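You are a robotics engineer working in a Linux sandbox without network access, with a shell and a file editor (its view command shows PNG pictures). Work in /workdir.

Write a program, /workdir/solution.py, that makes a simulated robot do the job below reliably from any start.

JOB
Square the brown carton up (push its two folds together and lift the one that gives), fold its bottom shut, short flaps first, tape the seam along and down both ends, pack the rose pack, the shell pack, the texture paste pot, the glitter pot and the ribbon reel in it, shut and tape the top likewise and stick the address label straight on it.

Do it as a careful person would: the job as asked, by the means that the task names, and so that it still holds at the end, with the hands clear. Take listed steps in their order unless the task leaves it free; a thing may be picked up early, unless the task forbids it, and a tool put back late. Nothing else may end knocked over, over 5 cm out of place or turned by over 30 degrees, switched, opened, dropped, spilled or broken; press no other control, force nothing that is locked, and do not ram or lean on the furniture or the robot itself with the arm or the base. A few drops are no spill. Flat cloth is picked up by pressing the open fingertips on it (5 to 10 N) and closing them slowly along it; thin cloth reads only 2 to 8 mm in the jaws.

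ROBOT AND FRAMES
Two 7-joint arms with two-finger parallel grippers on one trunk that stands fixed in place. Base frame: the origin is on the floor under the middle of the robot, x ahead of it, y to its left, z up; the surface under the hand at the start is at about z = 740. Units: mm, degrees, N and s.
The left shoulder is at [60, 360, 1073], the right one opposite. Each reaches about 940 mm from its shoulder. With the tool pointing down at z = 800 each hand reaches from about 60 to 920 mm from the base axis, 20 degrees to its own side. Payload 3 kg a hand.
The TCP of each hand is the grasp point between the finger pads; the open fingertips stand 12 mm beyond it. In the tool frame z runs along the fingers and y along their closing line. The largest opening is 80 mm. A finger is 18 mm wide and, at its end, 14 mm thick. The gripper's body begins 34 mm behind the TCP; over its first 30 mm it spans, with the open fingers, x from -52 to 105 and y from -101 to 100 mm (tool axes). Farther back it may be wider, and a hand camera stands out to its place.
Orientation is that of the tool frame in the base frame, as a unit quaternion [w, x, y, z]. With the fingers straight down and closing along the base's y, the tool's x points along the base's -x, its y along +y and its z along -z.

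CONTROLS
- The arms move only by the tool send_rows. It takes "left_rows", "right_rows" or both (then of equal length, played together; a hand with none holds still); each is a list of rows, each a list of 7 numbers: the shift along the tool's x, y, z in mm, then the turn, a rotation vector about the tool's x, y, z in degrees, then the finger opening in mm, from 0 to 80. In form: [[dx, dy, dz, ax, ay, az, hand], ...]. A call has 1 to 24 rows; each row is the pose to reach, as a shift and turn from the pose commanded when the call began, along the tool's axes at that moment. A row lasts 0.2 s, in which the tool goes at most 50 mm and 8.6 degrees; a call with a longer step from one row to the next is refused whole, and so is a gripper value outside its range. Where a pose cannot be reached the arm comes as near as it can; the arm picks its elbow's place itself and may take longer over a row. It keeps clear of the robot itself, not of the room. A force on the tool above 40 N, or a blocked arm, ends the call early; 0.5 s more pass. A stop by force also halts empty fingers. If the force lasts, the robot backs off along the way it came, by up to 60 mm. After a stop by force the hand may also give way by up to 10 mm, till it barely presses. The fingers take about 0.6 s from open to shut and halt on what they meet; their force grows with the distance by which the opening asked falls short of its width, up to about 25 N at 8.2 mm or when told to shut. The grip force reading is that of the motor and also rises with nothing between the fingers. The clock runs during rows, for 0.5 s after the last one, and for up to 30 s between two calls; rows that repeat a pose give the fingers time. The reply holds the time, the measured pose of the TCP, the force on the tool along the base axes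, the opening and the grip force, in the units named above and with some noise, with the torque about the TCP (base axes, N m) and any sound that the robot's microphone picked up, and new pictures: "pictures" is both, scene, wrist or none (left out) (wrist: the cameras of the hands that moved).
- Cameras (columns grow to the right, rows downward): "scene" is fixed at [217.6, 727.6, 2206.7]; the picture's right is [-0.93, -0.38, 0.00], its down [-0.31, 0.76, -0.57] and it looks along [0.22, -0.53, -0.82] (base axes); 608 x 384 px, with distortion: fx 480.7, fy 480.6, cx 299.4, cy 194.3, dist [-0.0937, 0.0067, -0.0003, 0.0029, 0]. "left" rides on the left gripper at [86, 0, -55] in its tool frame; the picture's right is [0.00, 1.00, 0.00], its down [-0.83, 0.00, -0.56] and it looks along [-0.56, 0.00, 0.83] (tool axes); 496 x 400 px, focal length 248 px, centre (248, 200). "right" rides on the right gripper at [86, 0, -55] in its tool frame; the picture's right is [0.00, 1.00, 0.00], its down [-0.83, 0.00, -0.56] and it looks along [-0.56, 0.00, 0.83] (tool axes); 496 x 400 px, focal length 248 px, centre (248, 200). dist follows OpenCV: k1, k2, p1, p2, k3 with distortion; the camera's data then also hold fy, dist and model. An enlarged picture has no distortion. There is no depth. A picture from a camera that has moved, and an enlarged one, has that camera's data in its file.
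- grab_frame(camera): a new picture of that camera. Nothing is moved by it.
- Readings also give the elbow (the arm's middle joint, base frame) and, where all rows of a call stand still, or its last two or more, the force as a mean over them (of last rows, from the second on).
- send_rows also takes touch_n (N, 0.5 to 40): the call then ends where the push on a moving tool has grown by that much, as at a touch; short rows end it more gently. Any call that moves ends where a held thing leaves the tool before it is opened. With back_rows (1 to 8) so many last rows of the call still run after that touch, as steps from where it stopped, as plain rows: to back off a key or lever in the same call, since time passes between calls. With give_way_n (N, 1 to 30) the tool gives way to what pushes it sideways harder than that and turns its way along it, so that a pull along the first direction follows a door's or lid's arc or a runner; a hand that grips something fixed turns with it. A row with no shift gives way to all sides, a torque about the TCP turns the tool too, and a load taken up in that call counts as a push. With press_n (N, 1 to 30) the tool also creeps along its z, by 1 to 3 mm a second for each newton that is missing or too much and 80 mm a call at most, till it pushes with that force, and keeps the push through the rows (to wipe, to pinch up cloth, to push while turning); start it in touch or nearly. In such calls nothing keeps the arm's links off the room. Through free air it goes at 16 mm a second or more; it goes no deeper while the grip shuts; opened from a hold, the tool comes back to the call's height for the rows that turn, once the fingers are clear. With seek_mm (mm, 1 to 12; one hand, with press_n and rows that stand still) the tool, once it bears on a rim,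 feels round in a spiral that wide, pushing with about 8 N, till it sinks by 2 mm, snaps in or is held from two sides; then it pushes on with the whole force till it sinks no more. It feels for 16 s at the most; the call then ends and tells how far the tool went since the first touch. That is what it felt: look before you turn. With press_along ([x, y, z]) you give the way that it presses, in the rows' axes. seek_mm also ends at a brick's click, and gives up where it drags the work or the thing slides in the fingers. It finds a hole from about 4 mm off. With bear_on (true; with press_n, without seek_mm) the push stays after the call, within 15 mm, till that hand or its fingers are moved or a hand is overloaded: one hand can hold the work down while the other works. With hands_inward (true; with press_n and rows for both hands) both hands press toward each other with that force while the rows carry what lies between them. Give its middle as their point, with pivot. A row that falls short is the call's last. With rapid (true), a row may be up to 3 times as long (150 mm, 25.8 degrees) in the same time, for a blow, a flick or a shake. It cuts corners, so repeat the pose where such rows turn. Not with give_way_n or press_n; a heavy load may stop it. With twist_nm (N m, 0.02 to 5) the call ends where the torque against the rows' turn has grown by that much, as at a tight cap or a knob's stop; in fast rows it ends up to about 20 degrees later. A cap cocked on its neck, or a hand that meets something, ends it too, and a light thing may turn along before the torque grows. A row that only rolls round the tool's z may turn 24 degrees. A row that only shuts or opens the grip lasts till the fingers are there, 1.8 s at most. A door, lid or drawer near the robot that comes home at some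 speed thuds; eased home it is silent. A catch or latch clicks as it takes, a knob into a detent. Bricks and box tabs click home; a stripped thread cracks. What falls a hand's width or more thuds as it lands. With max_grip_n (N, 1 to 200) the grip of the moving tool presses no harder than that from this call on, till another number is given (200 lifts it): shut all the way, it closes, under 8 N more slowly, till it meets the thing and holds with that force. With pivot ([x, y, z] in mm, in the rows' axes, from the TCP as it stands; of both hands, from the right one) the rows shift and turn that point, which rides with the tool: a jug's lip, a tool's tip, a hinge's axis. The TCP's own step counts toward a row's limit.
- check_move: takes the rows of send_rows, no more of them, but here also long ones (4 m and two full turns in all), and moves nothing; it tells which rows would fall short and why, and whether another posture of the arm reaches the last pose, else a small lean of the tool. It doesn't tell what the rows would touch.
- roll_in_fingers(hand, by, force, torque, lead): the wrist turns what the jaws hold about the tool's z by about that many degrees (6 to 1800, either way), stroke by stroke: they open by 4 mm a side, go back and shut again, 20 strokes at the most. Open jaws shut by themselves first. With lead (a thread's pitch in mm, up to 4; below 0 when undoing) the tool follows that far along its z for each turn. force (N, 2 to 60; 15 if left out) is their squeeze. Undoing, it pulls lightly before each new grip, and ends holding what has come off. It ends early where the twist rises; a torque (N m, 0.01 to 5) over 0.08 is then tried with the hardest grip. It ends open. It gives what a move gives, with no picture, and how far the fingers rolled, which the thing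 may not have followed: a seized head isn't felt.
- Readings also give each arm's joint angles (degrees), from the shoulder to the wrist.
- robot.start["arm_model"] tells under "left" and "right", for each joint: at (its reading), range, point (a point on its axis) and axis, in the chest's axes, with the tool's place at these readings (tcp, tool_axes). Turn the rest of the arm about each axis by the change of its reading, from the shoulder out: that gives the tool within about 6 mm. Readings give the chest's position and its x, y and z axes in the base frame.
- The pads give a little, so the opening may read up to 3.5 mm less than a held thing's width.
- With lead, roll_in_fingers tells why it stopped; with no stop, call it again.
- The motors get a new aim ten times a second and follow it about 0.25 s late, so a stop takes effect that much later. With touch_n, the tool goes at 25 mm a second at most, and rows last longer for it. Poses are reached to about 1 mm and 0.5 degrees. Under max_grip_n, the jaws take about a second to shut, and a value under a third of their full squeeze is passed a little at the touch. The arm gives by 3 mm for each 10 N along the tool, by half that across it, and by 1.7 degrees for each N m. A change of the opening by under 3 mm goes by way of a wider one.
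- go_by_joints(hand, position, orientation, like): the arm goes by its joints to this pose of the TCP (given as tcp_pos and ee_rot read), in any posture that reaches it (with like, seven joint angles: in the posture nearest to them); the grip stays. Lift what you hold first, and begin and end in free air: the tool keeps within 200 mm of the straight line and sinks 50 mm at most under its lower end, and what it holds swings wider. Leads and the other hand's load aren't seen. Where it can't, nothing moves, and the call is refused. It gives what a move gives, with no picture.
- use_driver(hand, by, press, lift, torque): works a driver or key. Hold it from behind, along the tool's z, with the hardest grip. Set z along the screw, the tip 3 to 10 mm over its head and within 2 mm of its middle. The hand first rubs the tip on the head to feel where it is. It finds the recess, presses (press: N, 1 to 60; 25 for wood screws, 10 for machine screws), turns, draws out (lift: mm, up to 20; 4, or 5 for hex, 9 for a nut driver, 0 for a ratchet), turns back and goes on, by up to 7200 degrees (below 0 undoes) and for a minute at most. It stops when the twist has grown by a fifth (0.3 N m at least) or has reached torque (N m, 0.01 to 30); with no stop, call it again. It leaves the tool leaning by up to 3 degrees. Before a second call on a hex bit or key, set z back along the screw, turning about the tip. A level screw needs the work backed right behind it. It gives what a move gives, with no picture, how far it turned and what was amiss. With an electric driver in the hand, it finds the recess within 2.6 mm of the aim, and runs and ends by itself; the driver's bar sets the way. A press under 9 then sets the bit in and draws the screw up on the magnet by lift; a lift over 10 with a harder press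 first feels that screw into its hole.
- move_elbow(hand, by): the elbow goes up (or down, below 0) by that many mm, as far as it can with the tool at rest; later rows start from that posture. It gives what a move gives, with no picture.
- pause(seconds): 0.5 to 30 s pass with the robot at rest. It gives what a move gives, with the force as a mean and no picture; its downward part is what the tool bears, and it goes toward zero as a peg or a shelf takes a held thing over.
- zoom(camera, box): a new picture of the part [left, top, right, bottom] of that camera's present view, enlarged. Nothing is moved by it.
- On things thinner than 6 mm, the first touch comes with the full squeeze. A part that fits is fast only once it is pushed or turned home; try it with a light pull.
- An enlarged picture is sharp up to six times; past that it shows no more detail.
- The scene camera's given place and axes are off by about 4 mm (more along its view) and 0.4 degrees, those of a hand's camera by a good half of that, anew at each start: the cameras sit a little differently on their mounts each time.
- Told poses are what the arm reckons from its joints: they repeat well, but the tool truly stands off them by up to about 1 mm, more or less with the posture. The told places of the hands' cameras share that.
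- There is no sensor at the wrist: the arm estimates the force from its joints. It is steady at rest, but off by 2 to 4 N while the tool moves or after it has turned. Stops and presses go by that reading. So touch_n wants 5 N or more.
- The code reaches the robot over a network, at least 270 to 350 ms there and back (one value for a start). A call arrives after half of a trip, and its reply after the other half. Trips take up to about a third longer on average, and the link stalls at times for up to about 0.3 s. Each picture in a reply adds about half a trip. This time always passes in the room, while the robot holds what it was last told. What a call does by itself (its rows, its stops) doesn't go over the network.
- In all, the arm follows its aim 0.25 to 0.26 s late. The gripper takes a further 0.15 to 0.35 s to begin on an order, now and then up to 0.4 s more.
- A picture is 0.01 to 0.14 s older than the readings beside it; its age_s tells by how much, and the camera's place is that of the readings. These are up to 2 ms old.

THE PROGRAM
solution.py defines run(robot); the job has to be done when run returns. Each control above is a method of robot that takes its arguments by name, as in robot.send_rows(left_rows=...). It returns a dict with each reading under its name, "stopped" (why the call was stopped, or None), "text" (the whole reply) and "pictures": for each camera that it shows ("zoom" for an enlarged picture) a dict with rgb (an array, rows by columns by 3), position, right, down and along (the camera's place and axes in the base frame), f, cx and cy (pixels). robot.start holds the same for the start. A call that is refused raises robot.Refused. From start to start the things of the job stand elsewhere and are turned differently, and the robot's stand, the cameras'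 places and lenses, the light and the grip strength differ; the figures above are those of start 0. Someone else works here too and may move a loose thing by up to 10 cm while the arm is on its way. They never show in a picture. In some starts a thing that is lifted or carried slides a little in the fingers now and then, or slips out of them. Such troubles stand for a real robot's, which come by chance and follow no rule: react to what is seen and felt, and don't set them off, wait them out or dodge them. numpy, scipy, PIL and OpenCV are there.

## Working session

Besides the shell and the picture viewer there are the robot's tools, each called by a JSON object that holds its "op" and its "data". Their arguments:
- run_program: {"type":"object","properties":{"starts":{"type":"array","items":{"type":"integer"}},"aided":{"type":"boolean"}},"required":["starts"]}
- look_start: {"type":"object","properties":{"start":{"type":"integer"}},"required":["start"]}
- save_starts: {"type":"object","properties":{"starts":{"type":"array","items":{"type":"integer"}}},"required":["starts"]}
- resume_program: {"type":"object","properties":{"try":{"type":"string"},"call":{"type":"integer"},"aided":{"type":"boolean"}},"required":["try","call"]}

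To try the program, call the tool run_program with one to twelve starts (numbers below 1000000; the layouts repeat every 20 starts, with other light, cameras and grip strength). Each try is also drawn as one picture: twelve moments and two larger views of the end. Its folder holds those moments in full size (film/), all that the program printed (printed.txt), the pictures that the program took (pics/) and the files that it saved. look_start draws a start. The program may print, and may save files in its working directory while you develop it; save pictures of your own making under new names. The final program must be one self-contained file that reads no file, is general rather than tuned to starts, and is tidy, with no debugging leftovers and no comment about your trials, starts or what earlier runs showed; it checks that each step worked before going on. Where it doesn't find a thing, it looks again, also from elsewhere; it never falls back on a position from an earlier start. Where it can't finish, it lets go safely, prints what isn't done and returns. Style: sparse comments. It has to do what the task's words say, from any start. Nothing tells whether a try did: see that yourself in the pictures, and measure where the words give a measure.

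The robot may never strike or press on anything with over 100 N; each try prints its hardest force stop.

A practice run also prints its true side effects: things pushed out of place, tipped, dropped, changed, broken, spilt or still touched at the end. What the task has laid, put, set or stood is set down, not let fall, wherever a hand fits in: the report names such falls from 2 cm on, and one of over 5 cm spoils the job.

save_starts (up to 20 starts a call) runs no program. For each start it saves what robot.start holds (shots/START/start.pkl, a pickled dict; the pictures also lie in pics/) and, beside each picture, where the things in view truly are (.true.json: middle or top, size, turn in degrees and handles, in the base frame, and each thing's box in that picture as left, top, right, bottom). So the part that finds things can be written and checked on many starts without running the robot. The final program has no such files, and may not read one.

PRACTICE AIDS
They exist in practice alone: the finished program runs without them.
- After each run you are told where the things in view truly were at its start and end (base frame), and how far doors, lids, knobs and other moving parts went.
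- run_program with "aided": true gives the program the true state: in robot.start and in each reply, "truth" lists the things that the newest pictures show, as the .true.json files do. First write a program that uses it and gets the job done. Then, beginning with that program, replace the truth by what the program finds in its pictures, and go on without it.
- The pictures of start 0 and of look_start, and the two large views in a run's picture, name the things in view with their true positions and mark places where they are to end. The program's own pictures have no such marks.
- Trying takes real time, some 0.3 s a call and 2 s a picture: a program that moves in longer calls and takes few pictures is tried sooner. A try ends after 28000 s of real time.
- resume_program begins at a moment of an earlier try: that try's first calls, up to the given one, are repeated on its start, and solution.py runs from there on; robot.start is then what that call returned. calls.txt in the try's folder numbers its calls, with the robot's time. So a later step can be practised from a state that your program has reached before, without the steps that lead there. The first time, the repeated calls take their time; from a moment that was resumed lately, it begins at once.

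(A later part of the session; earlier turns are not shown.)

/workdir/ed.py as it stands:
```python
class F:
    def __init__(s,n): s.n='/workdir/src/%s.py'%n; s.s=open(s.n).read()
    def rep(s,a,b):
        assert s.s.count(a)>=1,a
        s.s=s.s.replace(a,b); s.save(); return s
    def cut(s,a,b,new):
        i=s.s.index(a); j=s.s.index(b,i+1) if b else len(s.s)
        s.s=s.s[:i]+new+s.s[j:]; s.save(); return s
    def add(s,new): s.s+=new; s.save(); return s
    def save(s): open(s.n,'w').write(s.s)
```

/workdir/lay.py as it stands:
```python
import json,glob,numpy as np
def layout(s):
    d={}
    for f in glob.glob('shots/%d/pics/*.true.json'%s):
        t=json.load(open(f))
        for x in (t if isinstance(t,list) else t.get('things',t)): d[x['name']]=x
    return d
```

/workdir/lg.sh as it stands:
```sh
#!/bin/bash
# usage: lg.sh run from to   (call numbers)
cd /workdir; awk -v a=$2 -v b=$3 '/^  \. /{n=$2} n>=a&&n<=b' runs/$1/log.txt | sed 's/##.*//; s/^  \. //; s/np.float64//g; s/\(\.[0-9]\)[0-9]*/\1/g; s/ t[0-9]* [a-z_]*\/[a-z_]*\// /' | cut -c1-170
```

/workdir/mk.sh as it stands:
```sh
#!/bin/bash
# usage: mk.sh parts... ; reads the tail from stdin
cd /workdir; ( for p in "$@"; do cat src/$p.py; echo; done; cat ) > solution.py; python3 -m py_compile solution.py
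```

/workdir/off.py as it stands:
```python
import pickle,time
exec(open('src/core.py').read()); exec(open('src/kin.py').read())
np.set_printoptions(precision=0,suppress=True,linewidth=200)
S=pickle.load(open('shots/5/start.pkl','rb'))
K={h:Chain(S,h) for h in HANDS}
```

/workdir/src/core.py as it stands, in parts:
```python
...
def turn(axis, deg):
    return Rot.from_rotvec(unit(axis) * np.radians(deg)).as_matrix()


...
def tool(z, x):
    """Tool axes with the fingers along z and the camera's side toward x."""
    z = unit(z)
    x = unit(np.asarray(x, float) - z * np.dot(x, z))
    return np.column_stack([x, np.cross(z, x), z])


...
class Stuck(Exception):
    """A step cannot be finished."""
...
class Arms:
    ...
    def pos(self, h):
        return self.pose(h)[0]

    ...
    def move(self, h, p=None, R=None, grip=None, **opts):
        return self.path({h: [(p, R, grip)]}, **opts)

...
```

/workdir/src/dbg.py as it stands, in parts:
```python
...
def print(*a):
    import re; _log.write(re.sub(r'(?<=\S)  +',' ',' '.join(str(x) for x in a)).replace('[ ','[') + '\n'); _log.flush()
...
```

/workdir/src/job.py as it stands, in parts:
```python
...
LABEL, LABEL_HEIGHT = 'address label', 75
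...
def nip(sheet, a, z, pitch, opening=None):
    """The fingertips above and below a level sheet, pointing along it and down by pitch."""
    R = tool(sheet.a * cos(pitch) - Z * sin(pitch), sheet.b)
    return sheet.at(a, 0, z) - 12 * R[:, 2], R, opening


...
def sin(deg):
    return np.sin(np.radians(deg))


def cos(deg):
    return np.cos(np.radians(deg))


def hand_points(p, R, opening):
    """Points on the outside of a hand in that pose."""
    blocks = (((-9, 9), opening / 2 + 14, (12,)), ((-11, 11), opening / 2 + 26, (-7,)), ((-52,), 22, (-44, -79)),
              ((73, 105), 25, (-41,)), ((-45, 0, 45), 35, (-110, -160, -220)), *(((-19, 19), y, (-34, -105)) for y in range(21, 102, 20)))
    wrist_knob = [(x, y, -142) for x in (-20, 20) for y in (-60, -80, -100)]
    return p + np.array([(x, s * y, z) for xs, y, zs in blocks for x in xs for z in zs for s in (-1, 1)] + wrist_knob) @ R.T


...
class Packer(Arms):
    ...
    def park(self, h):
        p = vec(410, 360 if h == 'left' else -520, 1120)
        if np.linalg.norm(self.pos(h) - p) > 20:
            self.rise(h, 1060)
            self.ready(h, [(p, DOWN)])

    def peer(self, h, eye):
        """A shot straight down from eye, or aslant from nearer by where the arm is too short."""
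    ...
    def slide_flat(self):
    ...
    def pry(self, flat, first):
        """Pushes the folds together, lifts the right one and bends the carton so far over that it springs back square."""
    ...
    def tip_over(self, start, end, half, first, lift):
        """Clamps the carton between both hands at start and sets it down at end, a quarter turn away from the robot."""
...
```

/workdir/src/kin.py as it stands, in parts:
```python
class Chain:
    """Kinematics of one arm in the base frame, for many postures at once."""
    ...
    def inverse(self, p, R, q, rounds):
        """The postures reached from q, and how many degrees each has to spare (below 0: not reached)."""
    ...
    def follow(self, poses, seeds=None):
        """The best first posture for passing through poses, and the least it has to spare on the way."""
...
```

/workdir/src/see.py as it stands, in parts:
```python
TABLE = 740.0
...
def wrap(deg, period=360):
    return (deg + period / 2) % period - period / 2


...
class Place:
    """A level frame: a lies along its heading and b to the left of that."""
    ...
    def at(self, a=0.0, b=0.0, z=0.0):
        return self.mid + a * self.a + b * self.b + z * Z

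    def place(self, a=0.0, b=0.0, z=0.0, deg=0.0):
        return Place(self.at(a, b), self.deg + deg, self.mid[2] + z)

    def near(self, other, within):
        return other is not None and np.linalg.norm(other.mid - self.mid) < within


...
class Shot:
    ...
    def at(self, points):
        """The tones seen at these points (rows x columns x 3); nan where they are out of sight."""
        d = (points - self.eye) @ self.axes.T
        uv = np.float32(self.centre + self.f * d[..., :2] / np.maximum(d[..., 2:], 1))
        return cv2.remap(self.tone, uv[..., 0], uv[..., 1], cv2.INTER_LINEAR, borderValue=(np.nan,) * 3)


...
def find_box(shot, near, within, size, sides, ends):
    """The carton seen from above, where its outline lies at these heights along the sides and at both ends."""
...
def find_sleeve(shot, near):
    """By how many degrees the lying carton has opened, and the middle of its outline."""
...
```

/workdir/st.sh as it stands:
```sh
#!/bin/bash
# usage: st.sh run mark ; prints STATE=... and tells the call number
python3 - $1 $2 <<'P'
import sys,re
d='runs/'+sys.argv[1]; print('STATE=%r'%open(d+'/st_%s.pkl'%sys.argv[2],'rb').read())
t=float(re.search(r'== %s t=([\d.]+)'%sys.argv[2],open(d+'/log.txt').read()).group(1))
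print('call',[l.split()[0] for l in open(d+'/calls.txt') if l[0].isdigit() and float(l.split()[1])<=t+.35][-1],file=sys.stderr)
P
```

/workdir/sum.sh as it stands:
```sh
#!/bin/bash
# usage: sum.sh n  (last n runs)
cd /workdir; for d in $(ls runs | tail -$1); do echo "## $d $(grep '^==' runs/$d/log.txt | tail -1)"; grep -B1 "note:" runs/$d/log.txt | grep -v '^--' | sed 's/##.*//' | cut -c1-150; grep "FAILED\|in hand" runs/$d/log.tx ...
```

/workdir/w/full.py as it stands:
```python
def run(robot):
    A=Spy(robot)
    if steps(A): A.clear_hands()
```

```bash
cd /workdir && python3 - <<'E'
from ed import F
F('see').cut('def find_sleeve','def find_gun','''def find_sleeve(shot, flat):
    """By how many degrees the lying carton has opened, and where it would lie if it were flat."""
    found = []
    for deg in (3, 13, 23, 33, 45, 60, 90):
        top = 7 + 140 * sin(deg)
        box = find_box(shot, flat.place(-40), 150, (202 + 140 * cos(deg), 243, 4), top, (top if deg == 90 else 7, top))
        if box and box.fit > 1.4:
            found.append((box.fit, deg, box.place(71 - 70 * cos(deg))))
    return max(found)[1:] if found else None


''')
F('job').cut("    def square(self):","    def tip_over(",'''    def see_sleeve(self):
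        self.park('left')
        for height in (390, 390, 480, 390, 390):
            found = find_sleeve(self.peer('right', self.box.at(-71, 0, height)), self.box)
            if found:
                last, (opened, self.box) = self.box, found
                if last.near(self.box, 35):
                    return opened
        raise Stuck('the carton does not look as it should')

    def square(self):
        bed, opened = self.box, 0
        for _ in range(5):
            with suppress(Stuck):
                self.pry(self.box, max(opened - 13, 0))
            self.move('right', self.aim['right'][0] + 25 * self.box.a + 60 * Z, speed=60)
            opened = self.see_sleeve()
            if opened == 90:
                self.box = self.box.place(-71)
                return
            if opened < 10 and not bed.near(self.box, 30):
                self.slide_flat()
        raise Stuck('the carton does not square up')

''')
E
./lg.sh 074_start228 388 400; grep -A12 "^  . 392 " runs/074_start228/log.txt | grep -o '##.*'
```

```text
389 jump:157 JUMP | r [714 -204 1003] F[2 0 0] w80.0 
  p54 right tape/<genexpr>/see_tape
== tape2 t=933.6
391 rise:667 | r [715 -204 1059] F[2 -1 0] w80.0 
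392 jump:157 JUMP | r [410 -520 1120] F[1 0 -1] w80.0 
393 ready:170 | l [656 62 1041] F[1 -2 -4] w79.6 
  p55 left label/peel/find/hunt
    moved teal tape gun [731. -222. 1040.] -> [590. -580. 769.] 14.0 0 [740.0, 798.0]
395 ready:170 | l [586 90 1022] F[-2 0 0] w79.6 
396 t950 label/peel:1235 | l [588 90 983] F[0 3 -2] w79.6 
   note: left hand out of reach, approached as far as the arm can: row 2 (row 2: joint 6 at its end (1 is at the shoulder); short by 27.0 mm and 0.0 degrees)
FAILED label Short('a pose is out of reach') label:1253/peel:1235/move:148/path:145/play:119
      true [546. -250. 792.] az -165 up -1.0 th 88 kt=90 lt=90 rt=90 ft=90 
      true [546. -250. 792.] az -165 up -1.0 th 88 kt=90 lt=90 rt=90 ft=90 
      true [546. -250. 792.] az -165 up -1.0 th 88 kt=90 lt=90 rt=90 ft=90 
## r[-17 -31 -6 142 -4 69 -21]586
## l[-119 -44 126 74 37 93 8]523
## l[-88 -20 109 144 -23 -29 -54]341
## l[-117 -17 144 145 0 -33 -78]293
```

```bash
cd /workdir && python3 - <<'E'
import re,glob
import numpy as np
lo=np.array([-164,-99,-164,6,-164,-33,-209]);hi=np.array([164,99,164,174,164,179,119])
for d in sorted(glob.glob('runs/074_*')+glob.glob('runs/068_*')):
    last={'l':False,'r':False}; out=[]; near=[]
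    for l in open(d+'/log.txt'):
        if '##' not in l: continue
        for h,q in re.findall(r'([lr])\[([-\d ]+)\]',l.split('##')[1]):
            q=np.array(q.split(),int); odd=abs(q[2])>70
            if odd!=last[h]: out.append('%s %s%s'%(' '.join(l.split('|')[0].split()[1:]),h,q))
            last[h]=odd
            m=np.minimum(q-lo,hi-q)
            if m.min()<7: near.append('%s %sj%d:%d'%(l.split('|')[0].split()[-1][-22:],h,m.argmin()+1,m.min()))
    print(d); [print('   ',o) for o in out[:8]]; print('   near',near[:10])
E
```

```text
runs/068_start203
   near []
runs/068_start204
   near []
runs/068_start205
   near []
runs/068_start207
   near []
runs/068_start208
   near []
runs/068_start209
   near []
runs/074_start211
    49 t105 stand_up/tip_over/ready:170 l[-49   5  81 130  82  47  59]
    50 t108 stand_up/tip_over/both:824 l[ -8  46  48 118 124  25 -31]
   near ['d_up/tip_over/both:824 lj7:6']
runs/074_start212
    51 t111 stand_up/tip_over/ready:170 l[-66 -21  89 130  97  70  59]
    58 t131 tip_over/park/ready:170 l[-52 -52  41 145  32  81 -30]
    87 t201 fold/ready:170 l[-91 -40 120  89  50  64 -63]
    142 t348 tip_over/ready/jump:157 JUMP l[ 10   1  24 130  95  39  58]
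    189 t472 pack/stow:1188 r[ -74   27   98  129  -26   67 -151]
    190 t474 pack/stow:1189 r[ -49   33   66  133  -39   51 -145]
    193 t482 pack/stow:1194 r[ -73   25   96  129  -24   67 -153]
    195 t488 peer/ready/jump:157 JUMP r[14 22  1 90  6 91 14]
   near ['label/peel:1238 lj6:4']
runs/074_start213
    43 t95 stand_up/tip_over/ready:170 l[-65  -7  89 130  87  60  58]
    50 t114 tip_over/park/ready:170 l[-49 -50  38 145  29  80 -28]
    54 t123 stand_up/carry:868 r[-50 -26  73 142  33  50  90]
    56 t130 stand_up/carry:871 r[-43   7  54 130  -8  46   4]
    61 t140 fold/ready:170 r[-43  38  71  99 -38  71 -58]
    62 t141 fold:890 r[-41  40  68 101 -40  68 -57]
    65 t149 fold:893 r[-54  33  80 110 -35  68 -57]
    67 t154 see_box/peer/ready:170 r[-22  33  53  73 -14 107  29]
   near []
runs/074_start214
   near []
runs/074_start228
    43 t99 stand_up/tip_over/ready:170 l[-47 -36  78 137 110  74  64]
    50 t118 tip_over/park/ready:170 l[-53 -52  41 145  32  81 -30]
    79 t189 fold/ready:170 l[-92 -48 120  78  54  68 -57]
    116 t288 use_gun/park/ready:170 l[-46 -49  37 145  28  79 -26]
    134 t334 turn_over/tip_over/ready:170 l[-65 -25  97 126 109  56  65]
    141 t354 tip_over/park/ready:170 l[-50 -51  39 145  30  80 -28]
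    145 t367 turn_over/tip_over/ready:170 l[-77 -29 104 120 104  70  63]
    171 t437 take/ready/jump:157 JUMP r[ -47   50   91  128  -57   53 -178]
   near ['over/tip_over/both:824 lj5:0', 'over/tip_over/both:824 lj5:1', 'pack/take:1181 rj7:5', 'label/peel/ready:170 lj6:4', 'label/peel:1235 lj6:0']
runs/074_start229
    51 t106 stand_up/tip_over/ready:170 l[-65 -34  76 137 100  87  57]
    58 t126 tip_over/park/ready:170 l[-59 -57  44 144  36  85 -34]
    62 t135 stand_up/carry:868 r[-52 -35  80 140  43  56  86]
    64 t142 stand_up/carry:871 r[-52   5  63 132  -6  46   3]
    69 t152 fold/ready:170 r[-47  42  78 102 -43  73 -56]
    75 t166 see_box/peer/ready:170 r[-29  31  59  79 -15 106  30]
    77 t171 fold/ready:170 r[-96  44 119 143 -41  68 -48]
    83 t185 see_box/peer/ready:170 r[-26  31  57  78 -14 105  30]
   near ['over/tip_over/both:824 lj5:0', 'over/tip_over/both:824 lj5:1']
```

```bash
cd /workdir && cat mock.py | head -40; for r in 074_start212 074_start213 074_start229 068_start203 068_start205 068_start207; do grep "label/peel" runs/$r/log.txt | grep -o '##.*' | sed -n '1p;3p;7p' | tr '\n' ' '; echo; done
```

```text
import sys,traceback
exec(open('off.py').read()); exec(open('src/see.py').read()); exec(open('src/job.py').read())
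from lay import layout
B=pickle.load(open('w/benches.pkl','rb')); ST=pickle.load(open('w/stations.pkl','rb'))
LIM=5
class Rb:
    start=S
    class Refused(Exception): pass
class Mock(Packer):
    def __init__(s):
        super().__init__(Rb); s.last=dict(S,stopped=None,text='heard: rip snap'); s.low={}; s.jumps=[]; s.rowsn=0
    def put(s,h,p,R,q):
        s.last[h+'_tcp_pos']=p; s.last[h+'_ee_rot']=quat(R); s.last[h+'_joint angles']=q; s.aim[h]=(p,R)
    def who(s):
        st=[x for x in traceback.extract_stack() if x.name not in('who','play','path','move','jump','ready','<module>','go','roll','both','rise')]
        return '/'.join(x.name for x in st[-2:])+':%d'%st[-1].lineno
    def play(s,tracks,jolts=0,**o):
        for h,t in tracks.items():
            q=s.joints(h)[None]; p0,R0=s.pose(h)
            for i,(p,R,g) in enumerate(t):
                if i<len(t)-1 and np.linalg.norm(p-p0)<50 and np.linalg.norm(R-R0)<.3: continue
                p0,R0=p,R; q,sp=s.chain[h].inverse(p,R,q,7)
                if sp[0]<LIM: k=h[0]+' '+s.who()+' j%d'%(np.argmin(np.r_[np.minimum(q[0]-s.chain[h].lo,s.chain[h].hi-q[0]),(q[0,3]-28)/2])+1); s.low[k]=min(s.low.get(k,99),round(sp[0]))
            s.put(h,p,R,q[0]); s.grip[h]=g; s.last[h+'_grip_width']=max(g,22) if 'gun' in s.who() else g
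        return o.get('touch_n',99)<10
    def jump(s,h,p,R,like):
        s.jumps.append('%s %s %.0f'%(h[0],s.who(),np.abs(like-s.joints(h)).max())); s.put(h,p,R,like)
        sp=s.chain[h].inverse(p,R,like[None],3)[1][0]
        if sp<5: s.low[h[0]+' J '+s.who()]=round(sp)
    def shot(s,h): return None
    def find(s,name): return s.things[name]
find_box=lambda shot,near,*a: near
gun_in_hand=lambda *a:(0,0)
is_taped=lambda *a: True
def go(n):
    global find_gun,find_flat,find_label
    A=Mock(); b=A.bench=Bench.__new__(Bench); b.__dict__=B[n]
    G=pickle.load(open('w/guns.pkl','rb'))[n]; A.gun=Place(*G[0],TABLE); A.box=Place(*G[1],TABLE)
    find_gun=lambda *a:A.gun
    A.things={k:Place(v[0],wrap(v[1],180),v[0][2]) for k,v in ST[n]['tops'].items() if v}
## l[-101 -35 114 127 -14 -13 -39]356 ## l[-112 -65 127 120 -4 -29 -26]169 ## l[-120 -58 128 111 -13 -22 -28]219 
## l[-81 -39 102 136 -4 -10 -38]355 ## l[-98 -65 124 129 3 -25 -23]171 ## l[-105 -59 122 122 -5 -21 -26]221 
## l[-84 -39 103 135 -2 -9 -40]354 ## l[-100 -65 124 128 5 -24 -24]169 ## l[-108 -59 123 122 -3 -19 -28]220 
```

```bash
cd /workdir && for r in 068_start203 068_start205 068_start207 066_start200 062_start106 062_start110; do grep " label:" runs/$r/log.txt | grep -o '## l.*' | sed -n '1p;3p;7p' | tr '\n' ' '; echo; done; python3 - <<'E'
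exec(open('mock.py').read())
c=Chain(S,'left')
for n in range(20):
    v=ST[n]['tops'].get(LABEL)
    if not v: print(n,'none'); continue
    sheet=Place(v[0],wrap(v[1],180),815); goal=Place((540,-170),13,845)
    out=[]
    poses=[nip(sheet, -70, 200, 35), nip(sheet, -70, 0, 35), nip(sheet, -12, 140, 35), nip(goal, 0, 110, 50), nip(goal, -24, 11, 50)]
    q,sp=c.follow(poses)
    q1,s1=c.inverse(*poses[1][:2],q[None],15)
    print(n,sheet.mid[:2].round(),round(sheet.deg),q.round().astype(int),round(sp),q1[0].round().astype(int))
E
```

```text
0 [758.  55.] 0 [ 23  17   3 113 -96  21  22] 35 [  26   39    2  106 -125   28   54]
1 [707.  73.] 6 [ 28  10   2 123 -93  29  26] 35 [  30   34    1  116 -119   35   57]
2 [734. 117.] 20 [ 32  14  -2 118 -82  39  24] 35 [  34   37   -5  111 -101   38   51]
3 [778.  11.] -13 [  24   23   -1  104 -104    8   20] 24 [  13   45   15   98 -140   23   50]
4 [786. 158.] 6 [  16   16    1  115 -100   19   23] 34 [  15   38    4  108 -130   28   56]
5 none
6 [816.  59.] -20 [  71   39  -50  102  112   11 -174] 16 [  79   77  -62   98  148   29 -176]
7 none
8 [663.  61.] -22 [ -32    9   55  125 -139    8   44] 5 [ -30   46   53  128 -159   38   39]
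9 none
10 [675.  63.] 17 [ 38  10  -1 123 -81  42  27] 35 [  41   34   -3  117 -100   41   54]
11 [774. 106.] 24 [ 28  21   3 107 -77  44  21] 35 [ 33  43  -3 101 -92  40  44]
12 [790. 166.] 5 [  15   16    1  114 -101   17   24] 32 [  13   38    5  108 -132   28   56]
13 [724. 138.] 7 [ 20   8   2 125 -99  24  28] 35 [  21   32    4  118 -127   34   60]
14 [599. 132.] 3 [  30  -10   -2  145 -104   26   34] 29 [  28   20    4  140 -132   41   71]
15 [642.  64.] -20 [ -25    3   49  129 -142    7   52] 6 [ -24   39   49  131 -158   39   48]
16 none
17 [693.  56.] -18 [ -16   12   39  122 -129   10   36] 9 [ -18   42   43  121 -155   35   46]
18 [758.  -2.] 25 [ 41  29  -1  94 -69  53  18] 30 [ 43  49  -5  89 -78  46  36]
19 none
```

```bash
cd /workdir && python3 - <<'E'
exec(open('mock.py').read())
c=Chain(S,'left')
def nip(sheet, a, z, pitch, opening=None,yaw=0):
    R = tool(sheet.a * cos(pitch) - Z * sin(pitch), sheet.b)@turn(Y,yaw)
    return sheet.at(a, 0, z) - 12 * R[:, 2], R, opening
for n in (3,6,8,15,17):
    v=ST[n]['tops'].get(LABEL)
    sheet=Place(v[0],wrap(v[1],180),815); goal=Place((540,-170),13,845)
    for yaw in (0,8,15,-15):
        poses=[nip(s,a,z,p,None,yaw) for s,a,z,p in ((sheet, -70, 200, 35),(sheet, -70, 0, 35),(sheet, -12, 140, 35),(goal, 0, 110, 50),(goal, -24, 11, 50))]
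        q,sp=c.follow(poses)
        q1,s1=c.inverse(*poses[1][:2],q[None],15)
        print(n,round(sheet.deg),yaw,round(sp),q1[0].round().astype(int),'low',hand_points(*poses[1][:2],36)[:,2].min().round(), hand_points(*poses[4][:2],0)[:,2].min().round())
E
```

```text
3 -13 0 24 [  13   45   15   98 -140   23   50] low 759.0 826.0
3 -13 8 31 [  27   43    0   98 -125   25   46] low 757.0 824.0
3 -13 15 27 [  34   44   -5   99 -112   29   39] low 755.0 821.0
3 -13 -15 12 [  83   72  -61  103  152   36 -178] low 755.0 821.0
6 -20 0 16 [  79   77  -62   98  148   29 -176] low 759.0 826.0
6 -20 8 21 [   5   47   17   95 -143   22   42] low 757.0 824.0
6 -20 15 27 [  20   45    2   95 -131   23   43] low 755.0 821.0
6 -20 -15 19 [ -34   80   60   90 -144   11   -8] low 755.0 821.0
8 -22 0 5 [ -30   46   53  128 -159   38   39] low 759.0 826.0
8 -22 8 14 [  10   29   18  126 -150   34   60] low 757.0 824.0
8 -22 15 26 [  24   28    7  126 -138   36   56] low 755.0 821.0
8 -22 -15 7 [  99   69  -66  132  157   56 -188] low 755.0 821.0
15 -20 0 6 [ -24   39   49  131 -158   39   48] low 759.0 826.0
15 -20 8 16 [  16   26   14  130 -148   35   62] low 757.0 824.0
15 -20 15 27 [  28   26    4  129 -136   38   58] low 755.0 821.0
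15 -20 -15 1 [ -55   79   66  129 -163   31    5] low 755.0 821.0
17 -18 0 9 [ -18   42   43  121 -155   35   46] low 759.0 826.0
17 -18 8 20 [  16   32   12  120 -144   32   58] low 757.0 824.0
17 -18 15 27 [  26   32    4  120 -132   35   52] low 755.0 821.0
17 -18 -15 8 [  96   70  -66  126  157   51 -185] low 755.0 821.0
```

```bash
cd /workdir && python3 - <<'E'
from ed import F
F('job').rep('''pointing along it and down by pitch."""
    R = tool(sheet.a * cos(pitch) - Z * sin(pitch), sheet.b)''','''pointing along it, down by pitch and a little to the left."""
    R = tool(sheet.a * cos(pitch) - Z * sin(pitch), sheet.b) @ turn(Y, 9)''')
F('core').rep('''        if spare < max(min(best - 2, 10), 0):''','''        high = min(self.pos(h)[2], poses[0][0][2]) > TABLE + 260
        if spare < np.clip(best - 2, 0, 20 if high else 10):''')
E
(./st.sh 074_start228 tape2; echo "def run(robot):
 A=Spy(robot); A.restore(STATE); steps(A,'label','label') and A.clear_hands()") | ./mk.sh core kin see job dbg spy
```

```text
call 389
```

{"op": "resume_program", "data": {"try": "074_start228", "call": 389, "aided": true}}

```text
start 228: the program ran to its end; ended at 1029 s after 42 calls; force stops 0; side effects: rose pack was let fall 3 cm into its place; shell pack was let fall 3 cm into its place; picture: runs/078_start228/film.png
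truly, at the start (base frame, mm): brown carton middle [534.0, -247.0, 742.0], turned -66.0 degrees; rose pack middle [498.0, 27.0, 761.0], turned 74.0 degrees; brown carton inside top [494.0, -266.0, 813.0], turned -66.0 degrees; shell pack middle [532.0, 142.0, 759.0], turned 74.0 degrees; texture paste pot middle [406.0, 33.0, 766.0], turned 74.0 degrees; glitter pot middle [428.0, 110.0, 765.0], turned 74.0 degrees; ribbon reel middle [451.0, 187.0, 759.0], turned 74.0 degrees; address label middle [661.0, 60.0, 815.0], turned -111.0 degrees; brown carton back bottom flap middle [513.0, -410.0, 751.0], turned to 0.0 degrees (shut 90.0, open 0.0); brown carton back wall middle [592.0, -375.0, 751.0], turned to 178.0 degrees (shut 90.0, open 0.0); brown carton front bottom flap middle [456.0, -283.0, 742.0], turned to 0.0 degrees (shut 90.0, open 0.0); brown carton left bottom flap middle [447.0, -254.0, 748.0], turned to 0.0 degrees (shut 90.0, open 0.0); brown carton back top flap middle [670.0, -339.0, 751.0], turned to 0.0 degrees (shut 90.0, open 0.0); brown carton left wall middle [522.0, -220.0, 748.0], turned to 2.0 degrees (shut 90.0, open 0.0); teal tape gun middle [585.0, -581.0, 769.0], turned 13.0 degrees; brown carton front top flap middle [613.0, -212.0, 742.0], turned to 0.0 degrees (shut 90.0, open 0.0)
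truly, at the end (base frame, mm): brown carton middle [567.0, -319.0, 792.0], turned -165.0 degrees; address label middle [540.0, -219.0, 845.0], turned -75.0 degrees; brown carton right top flap middle [481.0, -267.0, 839.0], turned to 89.9 degrees (shut 90.0, open 0.0); brown carton front top flap middle [558.0, -285.0, 843.0], turned to 90.2 degrees (shut 90.0, open 0.0); teal tape gun middle [590.0, -580.0, 769.0], turned 14.0 degrees; brown carton right wall middle [447.0, -277.0, 792.0], turned to 87.7 degrees (shut 90.0, open 0.0); brown carton back top flap middle [534.0, -216.0, 843.0], turned to 90.2 degrees (shut 90.0, open 0.0); brown carton left top flap middle [610.0, -234.0, 839.0], turned to 89.9 degrees (shut 90.0, open 0.0)
truly, parts that move: brown carton back bottom flap turns from 90 (shut) to 0 (open) degrees: 0 at the start, -1.5 to 90.3 on the way, 90 at the end; brown carton back wall turns from 90 (shut) to 0 (open) degrees: 178 at the start, 45 to 178 on the way, 92.3 at the end; brown carton front bottom flap turns from 90 (shut) to 0 (open) degrees: 0 at the start, -1 to 90.3 on the way, 90 at the end; brown carton left bottom flap turns from 90 (shut) to 0 (open) degrees: 0 at the start, 0 to 113.4 on the way, 89.7 at the end; brown carton back top flap turns from 90 (shut) to 0 (open) degrees: 0 at the start, -96.7 to 90.3 on the way, 90.2 at the end; brown carton left wall turns from 90 (shut) to 0 (open) degrees: 2 at the start, 2 to 135 on the way, 87.7 at the end; brown carton front top flap turns from 90 (shut) to 0 (open) degrees: 0 at the start, -97.4 to 90.3 on the way, 90.2 at the end; brown carton left top flap turns from 90 (shut) to 0 (open) degrees: 0 at the start, -0.5 to 110.4 on the way, 89.9 at the end
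```

```bash
cd /workdir && ./sum.sh 1; grep "| l " runs/$(ls runs | tail -1)/log.txt | cut -c1-150 | head -24; ./mk.sh core kin see job dbg spy < w/full.py
```

```text
## 078_start228 == label t=1024.3
  . 3 t943 hunt/peer/ready:171 | l [657 62 1042] F[2 0 -3] w79.6 ## l[-119 -44 125 74 37 93 8]522
  . 5 t949 peel/ready/jump:157 JUMP | l [586 89 1021] F[1 1 -1] w79.6 ## l[20 4 4 129 -123 13 35]446
  . 6 t951 label/peel:1266 | l [586 89 892] F[1 0 -2] w79.6 ## l[19 18 9 128 -146 26 59]333
  . 8 t954 label/peel:1269 | l [586 90 822] F[-1 0 -2] w36.0 ## l[18 28 10 126 -151 33 63]266
  . 9 t955 label/peel:1270 | l [623 74 822] F[-2 1 -2] w36.0 ## l[18 32 10 118 -148 29 60]265
  . 10 t958 label/peel:1271 | l [625 73 829] F[0 0 1] w4.4 ## l[18 32 10 118 -148 29 59]272
  . 11 t960 label/peel:1272 | l [626 72 833] F[2 -2 3] w0.0 ## l[18 32 10 118 -148 30 59]273
  . 12 t964 label/peel:1273 | l [638 68 874] F[0 0 -2] w0.0 ## l[18 28 9 116 -143 24 54]313
  . 13 t965 label/peel:1274 | l [638 67 963] F[0 0 -2] w0.0 ## l[19 18 6 118 -130 17 41]392
  . 15 t969 label:1285 | l [529 -222 924] F[0 0 0] w0.0 ## l[48 47 17 75 -59 71 15]363
  . 18 t980 label:1289 | l [504 -229 869] F[0 1 4] w0.4 ## l[50 51 16 76 -60 70 20]311
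  . 21 t985 label:1293 | l [507 -228 869] F[-3 -1 -2] w10.4 ## l[50 51 16 76 -60 69 20]312
  . 22 t988 label:1294 | l [474 -236 880] F[2 -1 -2] w10.4 ## l[52 49 17 78 -59 71 22]326
  . 23 t991 label:1295 | l [390 10 1001] F[1 -3 -3] w10.4 ## l[39 -5 19 139 -51 56 20]445
  . 24 t992 label/park/rise:679 | l [388 10 1058] F[0 -3 -2] w10.4 ## l[40 -11 19 137 -45 60 13]495
  . 25 t995 label/park/ready:171 | l [406 359 1118] F[1 -1 -3] w10.4 ## l[21 -41 -17 148 -12 72 11]584
```

```bash
cd /workdir && for r in 074_start212 074_start213 074_start228 074_start229; do echo $r; grep "stow:1190\|stow:1193" runs/$r/log.txt | sed 's/##.*//; s/^  \. //; s/pack.stow//' | paste - - | cut -c1-170; done
```

```text
074_start212
191 t477 :1190 | r [508 -202 822] F[1 1 7] w48.6 	192 t480 :1193 | r [509 -201 824] F[0 0 2] w57.7 
214 t528 :1190 | l [610 -187 824] F[0 0 2] w44.7 	215 t531 :1193 | l [610 -186 826] F[0 1 -2] w53.6 
234 t568 :1190 | l [602 -188 825] F[-2 -1 2] w50.7 	235 t571 :1193 | l [602 -188 827] F[-3 1 0] w59.8 
254 t607 :1190 | l [494 -200 859] F[0 0 4] w36.7 	255 t610 :1193 | l [494 -200 860] F[0 -1 0] w45.8 
274 t650 :1190 | l [559 -199 837] F[1 1 0] w50.7 	275 t652 :1193 | l [559 -199 837] F[1 1 1] w59.8 
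074_start213
184 t458 :1190 | r [511 -202 824] F[1 3 5] w48.8 	185 t461 :1193 | r [512 -202 825] F[2 3 2] w57.8 
207 t509 :1190 | l [615 -182 830] F[0 0 0] w44.5 	208 t511 :1193 | l [615 -182 830] F[-1 1 2] w53.4 
227 t549 :1190 | l [616 -184 824] F[0 -2 4] w50.7 	228 t552 :1193 | l [616 -185 826] F[0 0 2] w59.7 
247 t591 :1190 | l [513 -204 823] F[1 -1 6] w36.6 	248 t594 :1193 | l [513 -204 825] F[1 1 5] w45.8 
267 t638 :1190 | l [560 -194 823] F[-1 -2 5] w50.6 	268 t641 :1193 | l [560 -194 824] F[-1 0 2] w59.5 
074_start228
183 t461 :1190 | r [500 -258 823] F[0 1 5] w48.4 	184 t464 :1193 | r [500 -258 824] F[0 -1 2] w57.6 
208 t517 :1190 | r [601 -238 824] F[-1 -1 5] w44.4 	209 t520 :1193 | r [601 -238 826] F[0 0 2] w53.6 
232 t567 :1190 | r [603 -238 824] F[-2 -1 4] w51.2 	233 t570 :1193 | r [603 -238 826] F[1 0 0] w60.0 
256 t620 :1190 | r [499 -258 823] F[0 0 6] w36.4 	257 t622 :1193 | r [499 -258 824] F[0 0 1] w45.6 
302 t711 :1190 | r [543 -249 823] F[0 0 6] w50.4 	303 t714 :1193 | r [543 -249 825] F[-1 -1 3] w59.6 
074_start229
188 t456 :1190 | l [499 -206 823] F[0 -1 3] w48.4 	189 t458 :1193 | l [499 -206 824] F[0 0 2] w57.4 
208 t500 :1190 | l [599 -184 823] F[0 1 5] w44.4 	209 t503 :1193 | l [599 -184 824] F[-1 1 1] w53.4 
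228 t542 :1190 | l [606 -182 825] F[2 0 3] w50.9 	229 t545 :1193 | l [606 -182 826] F[1 0 2] w59.8 
248 t585 :1190 | l [501 -205 823] F[1 -1 3] w36.8 	249 t588 :1193 | l [502 -205 824] F[-1 0 1] w45.8 
268 t628 :1190 | l [549 -194 823] F[0 0 4] w50.4 	269 t631 :1193 | l [548 -194 825] F[-1 1 2] w59.4 
```

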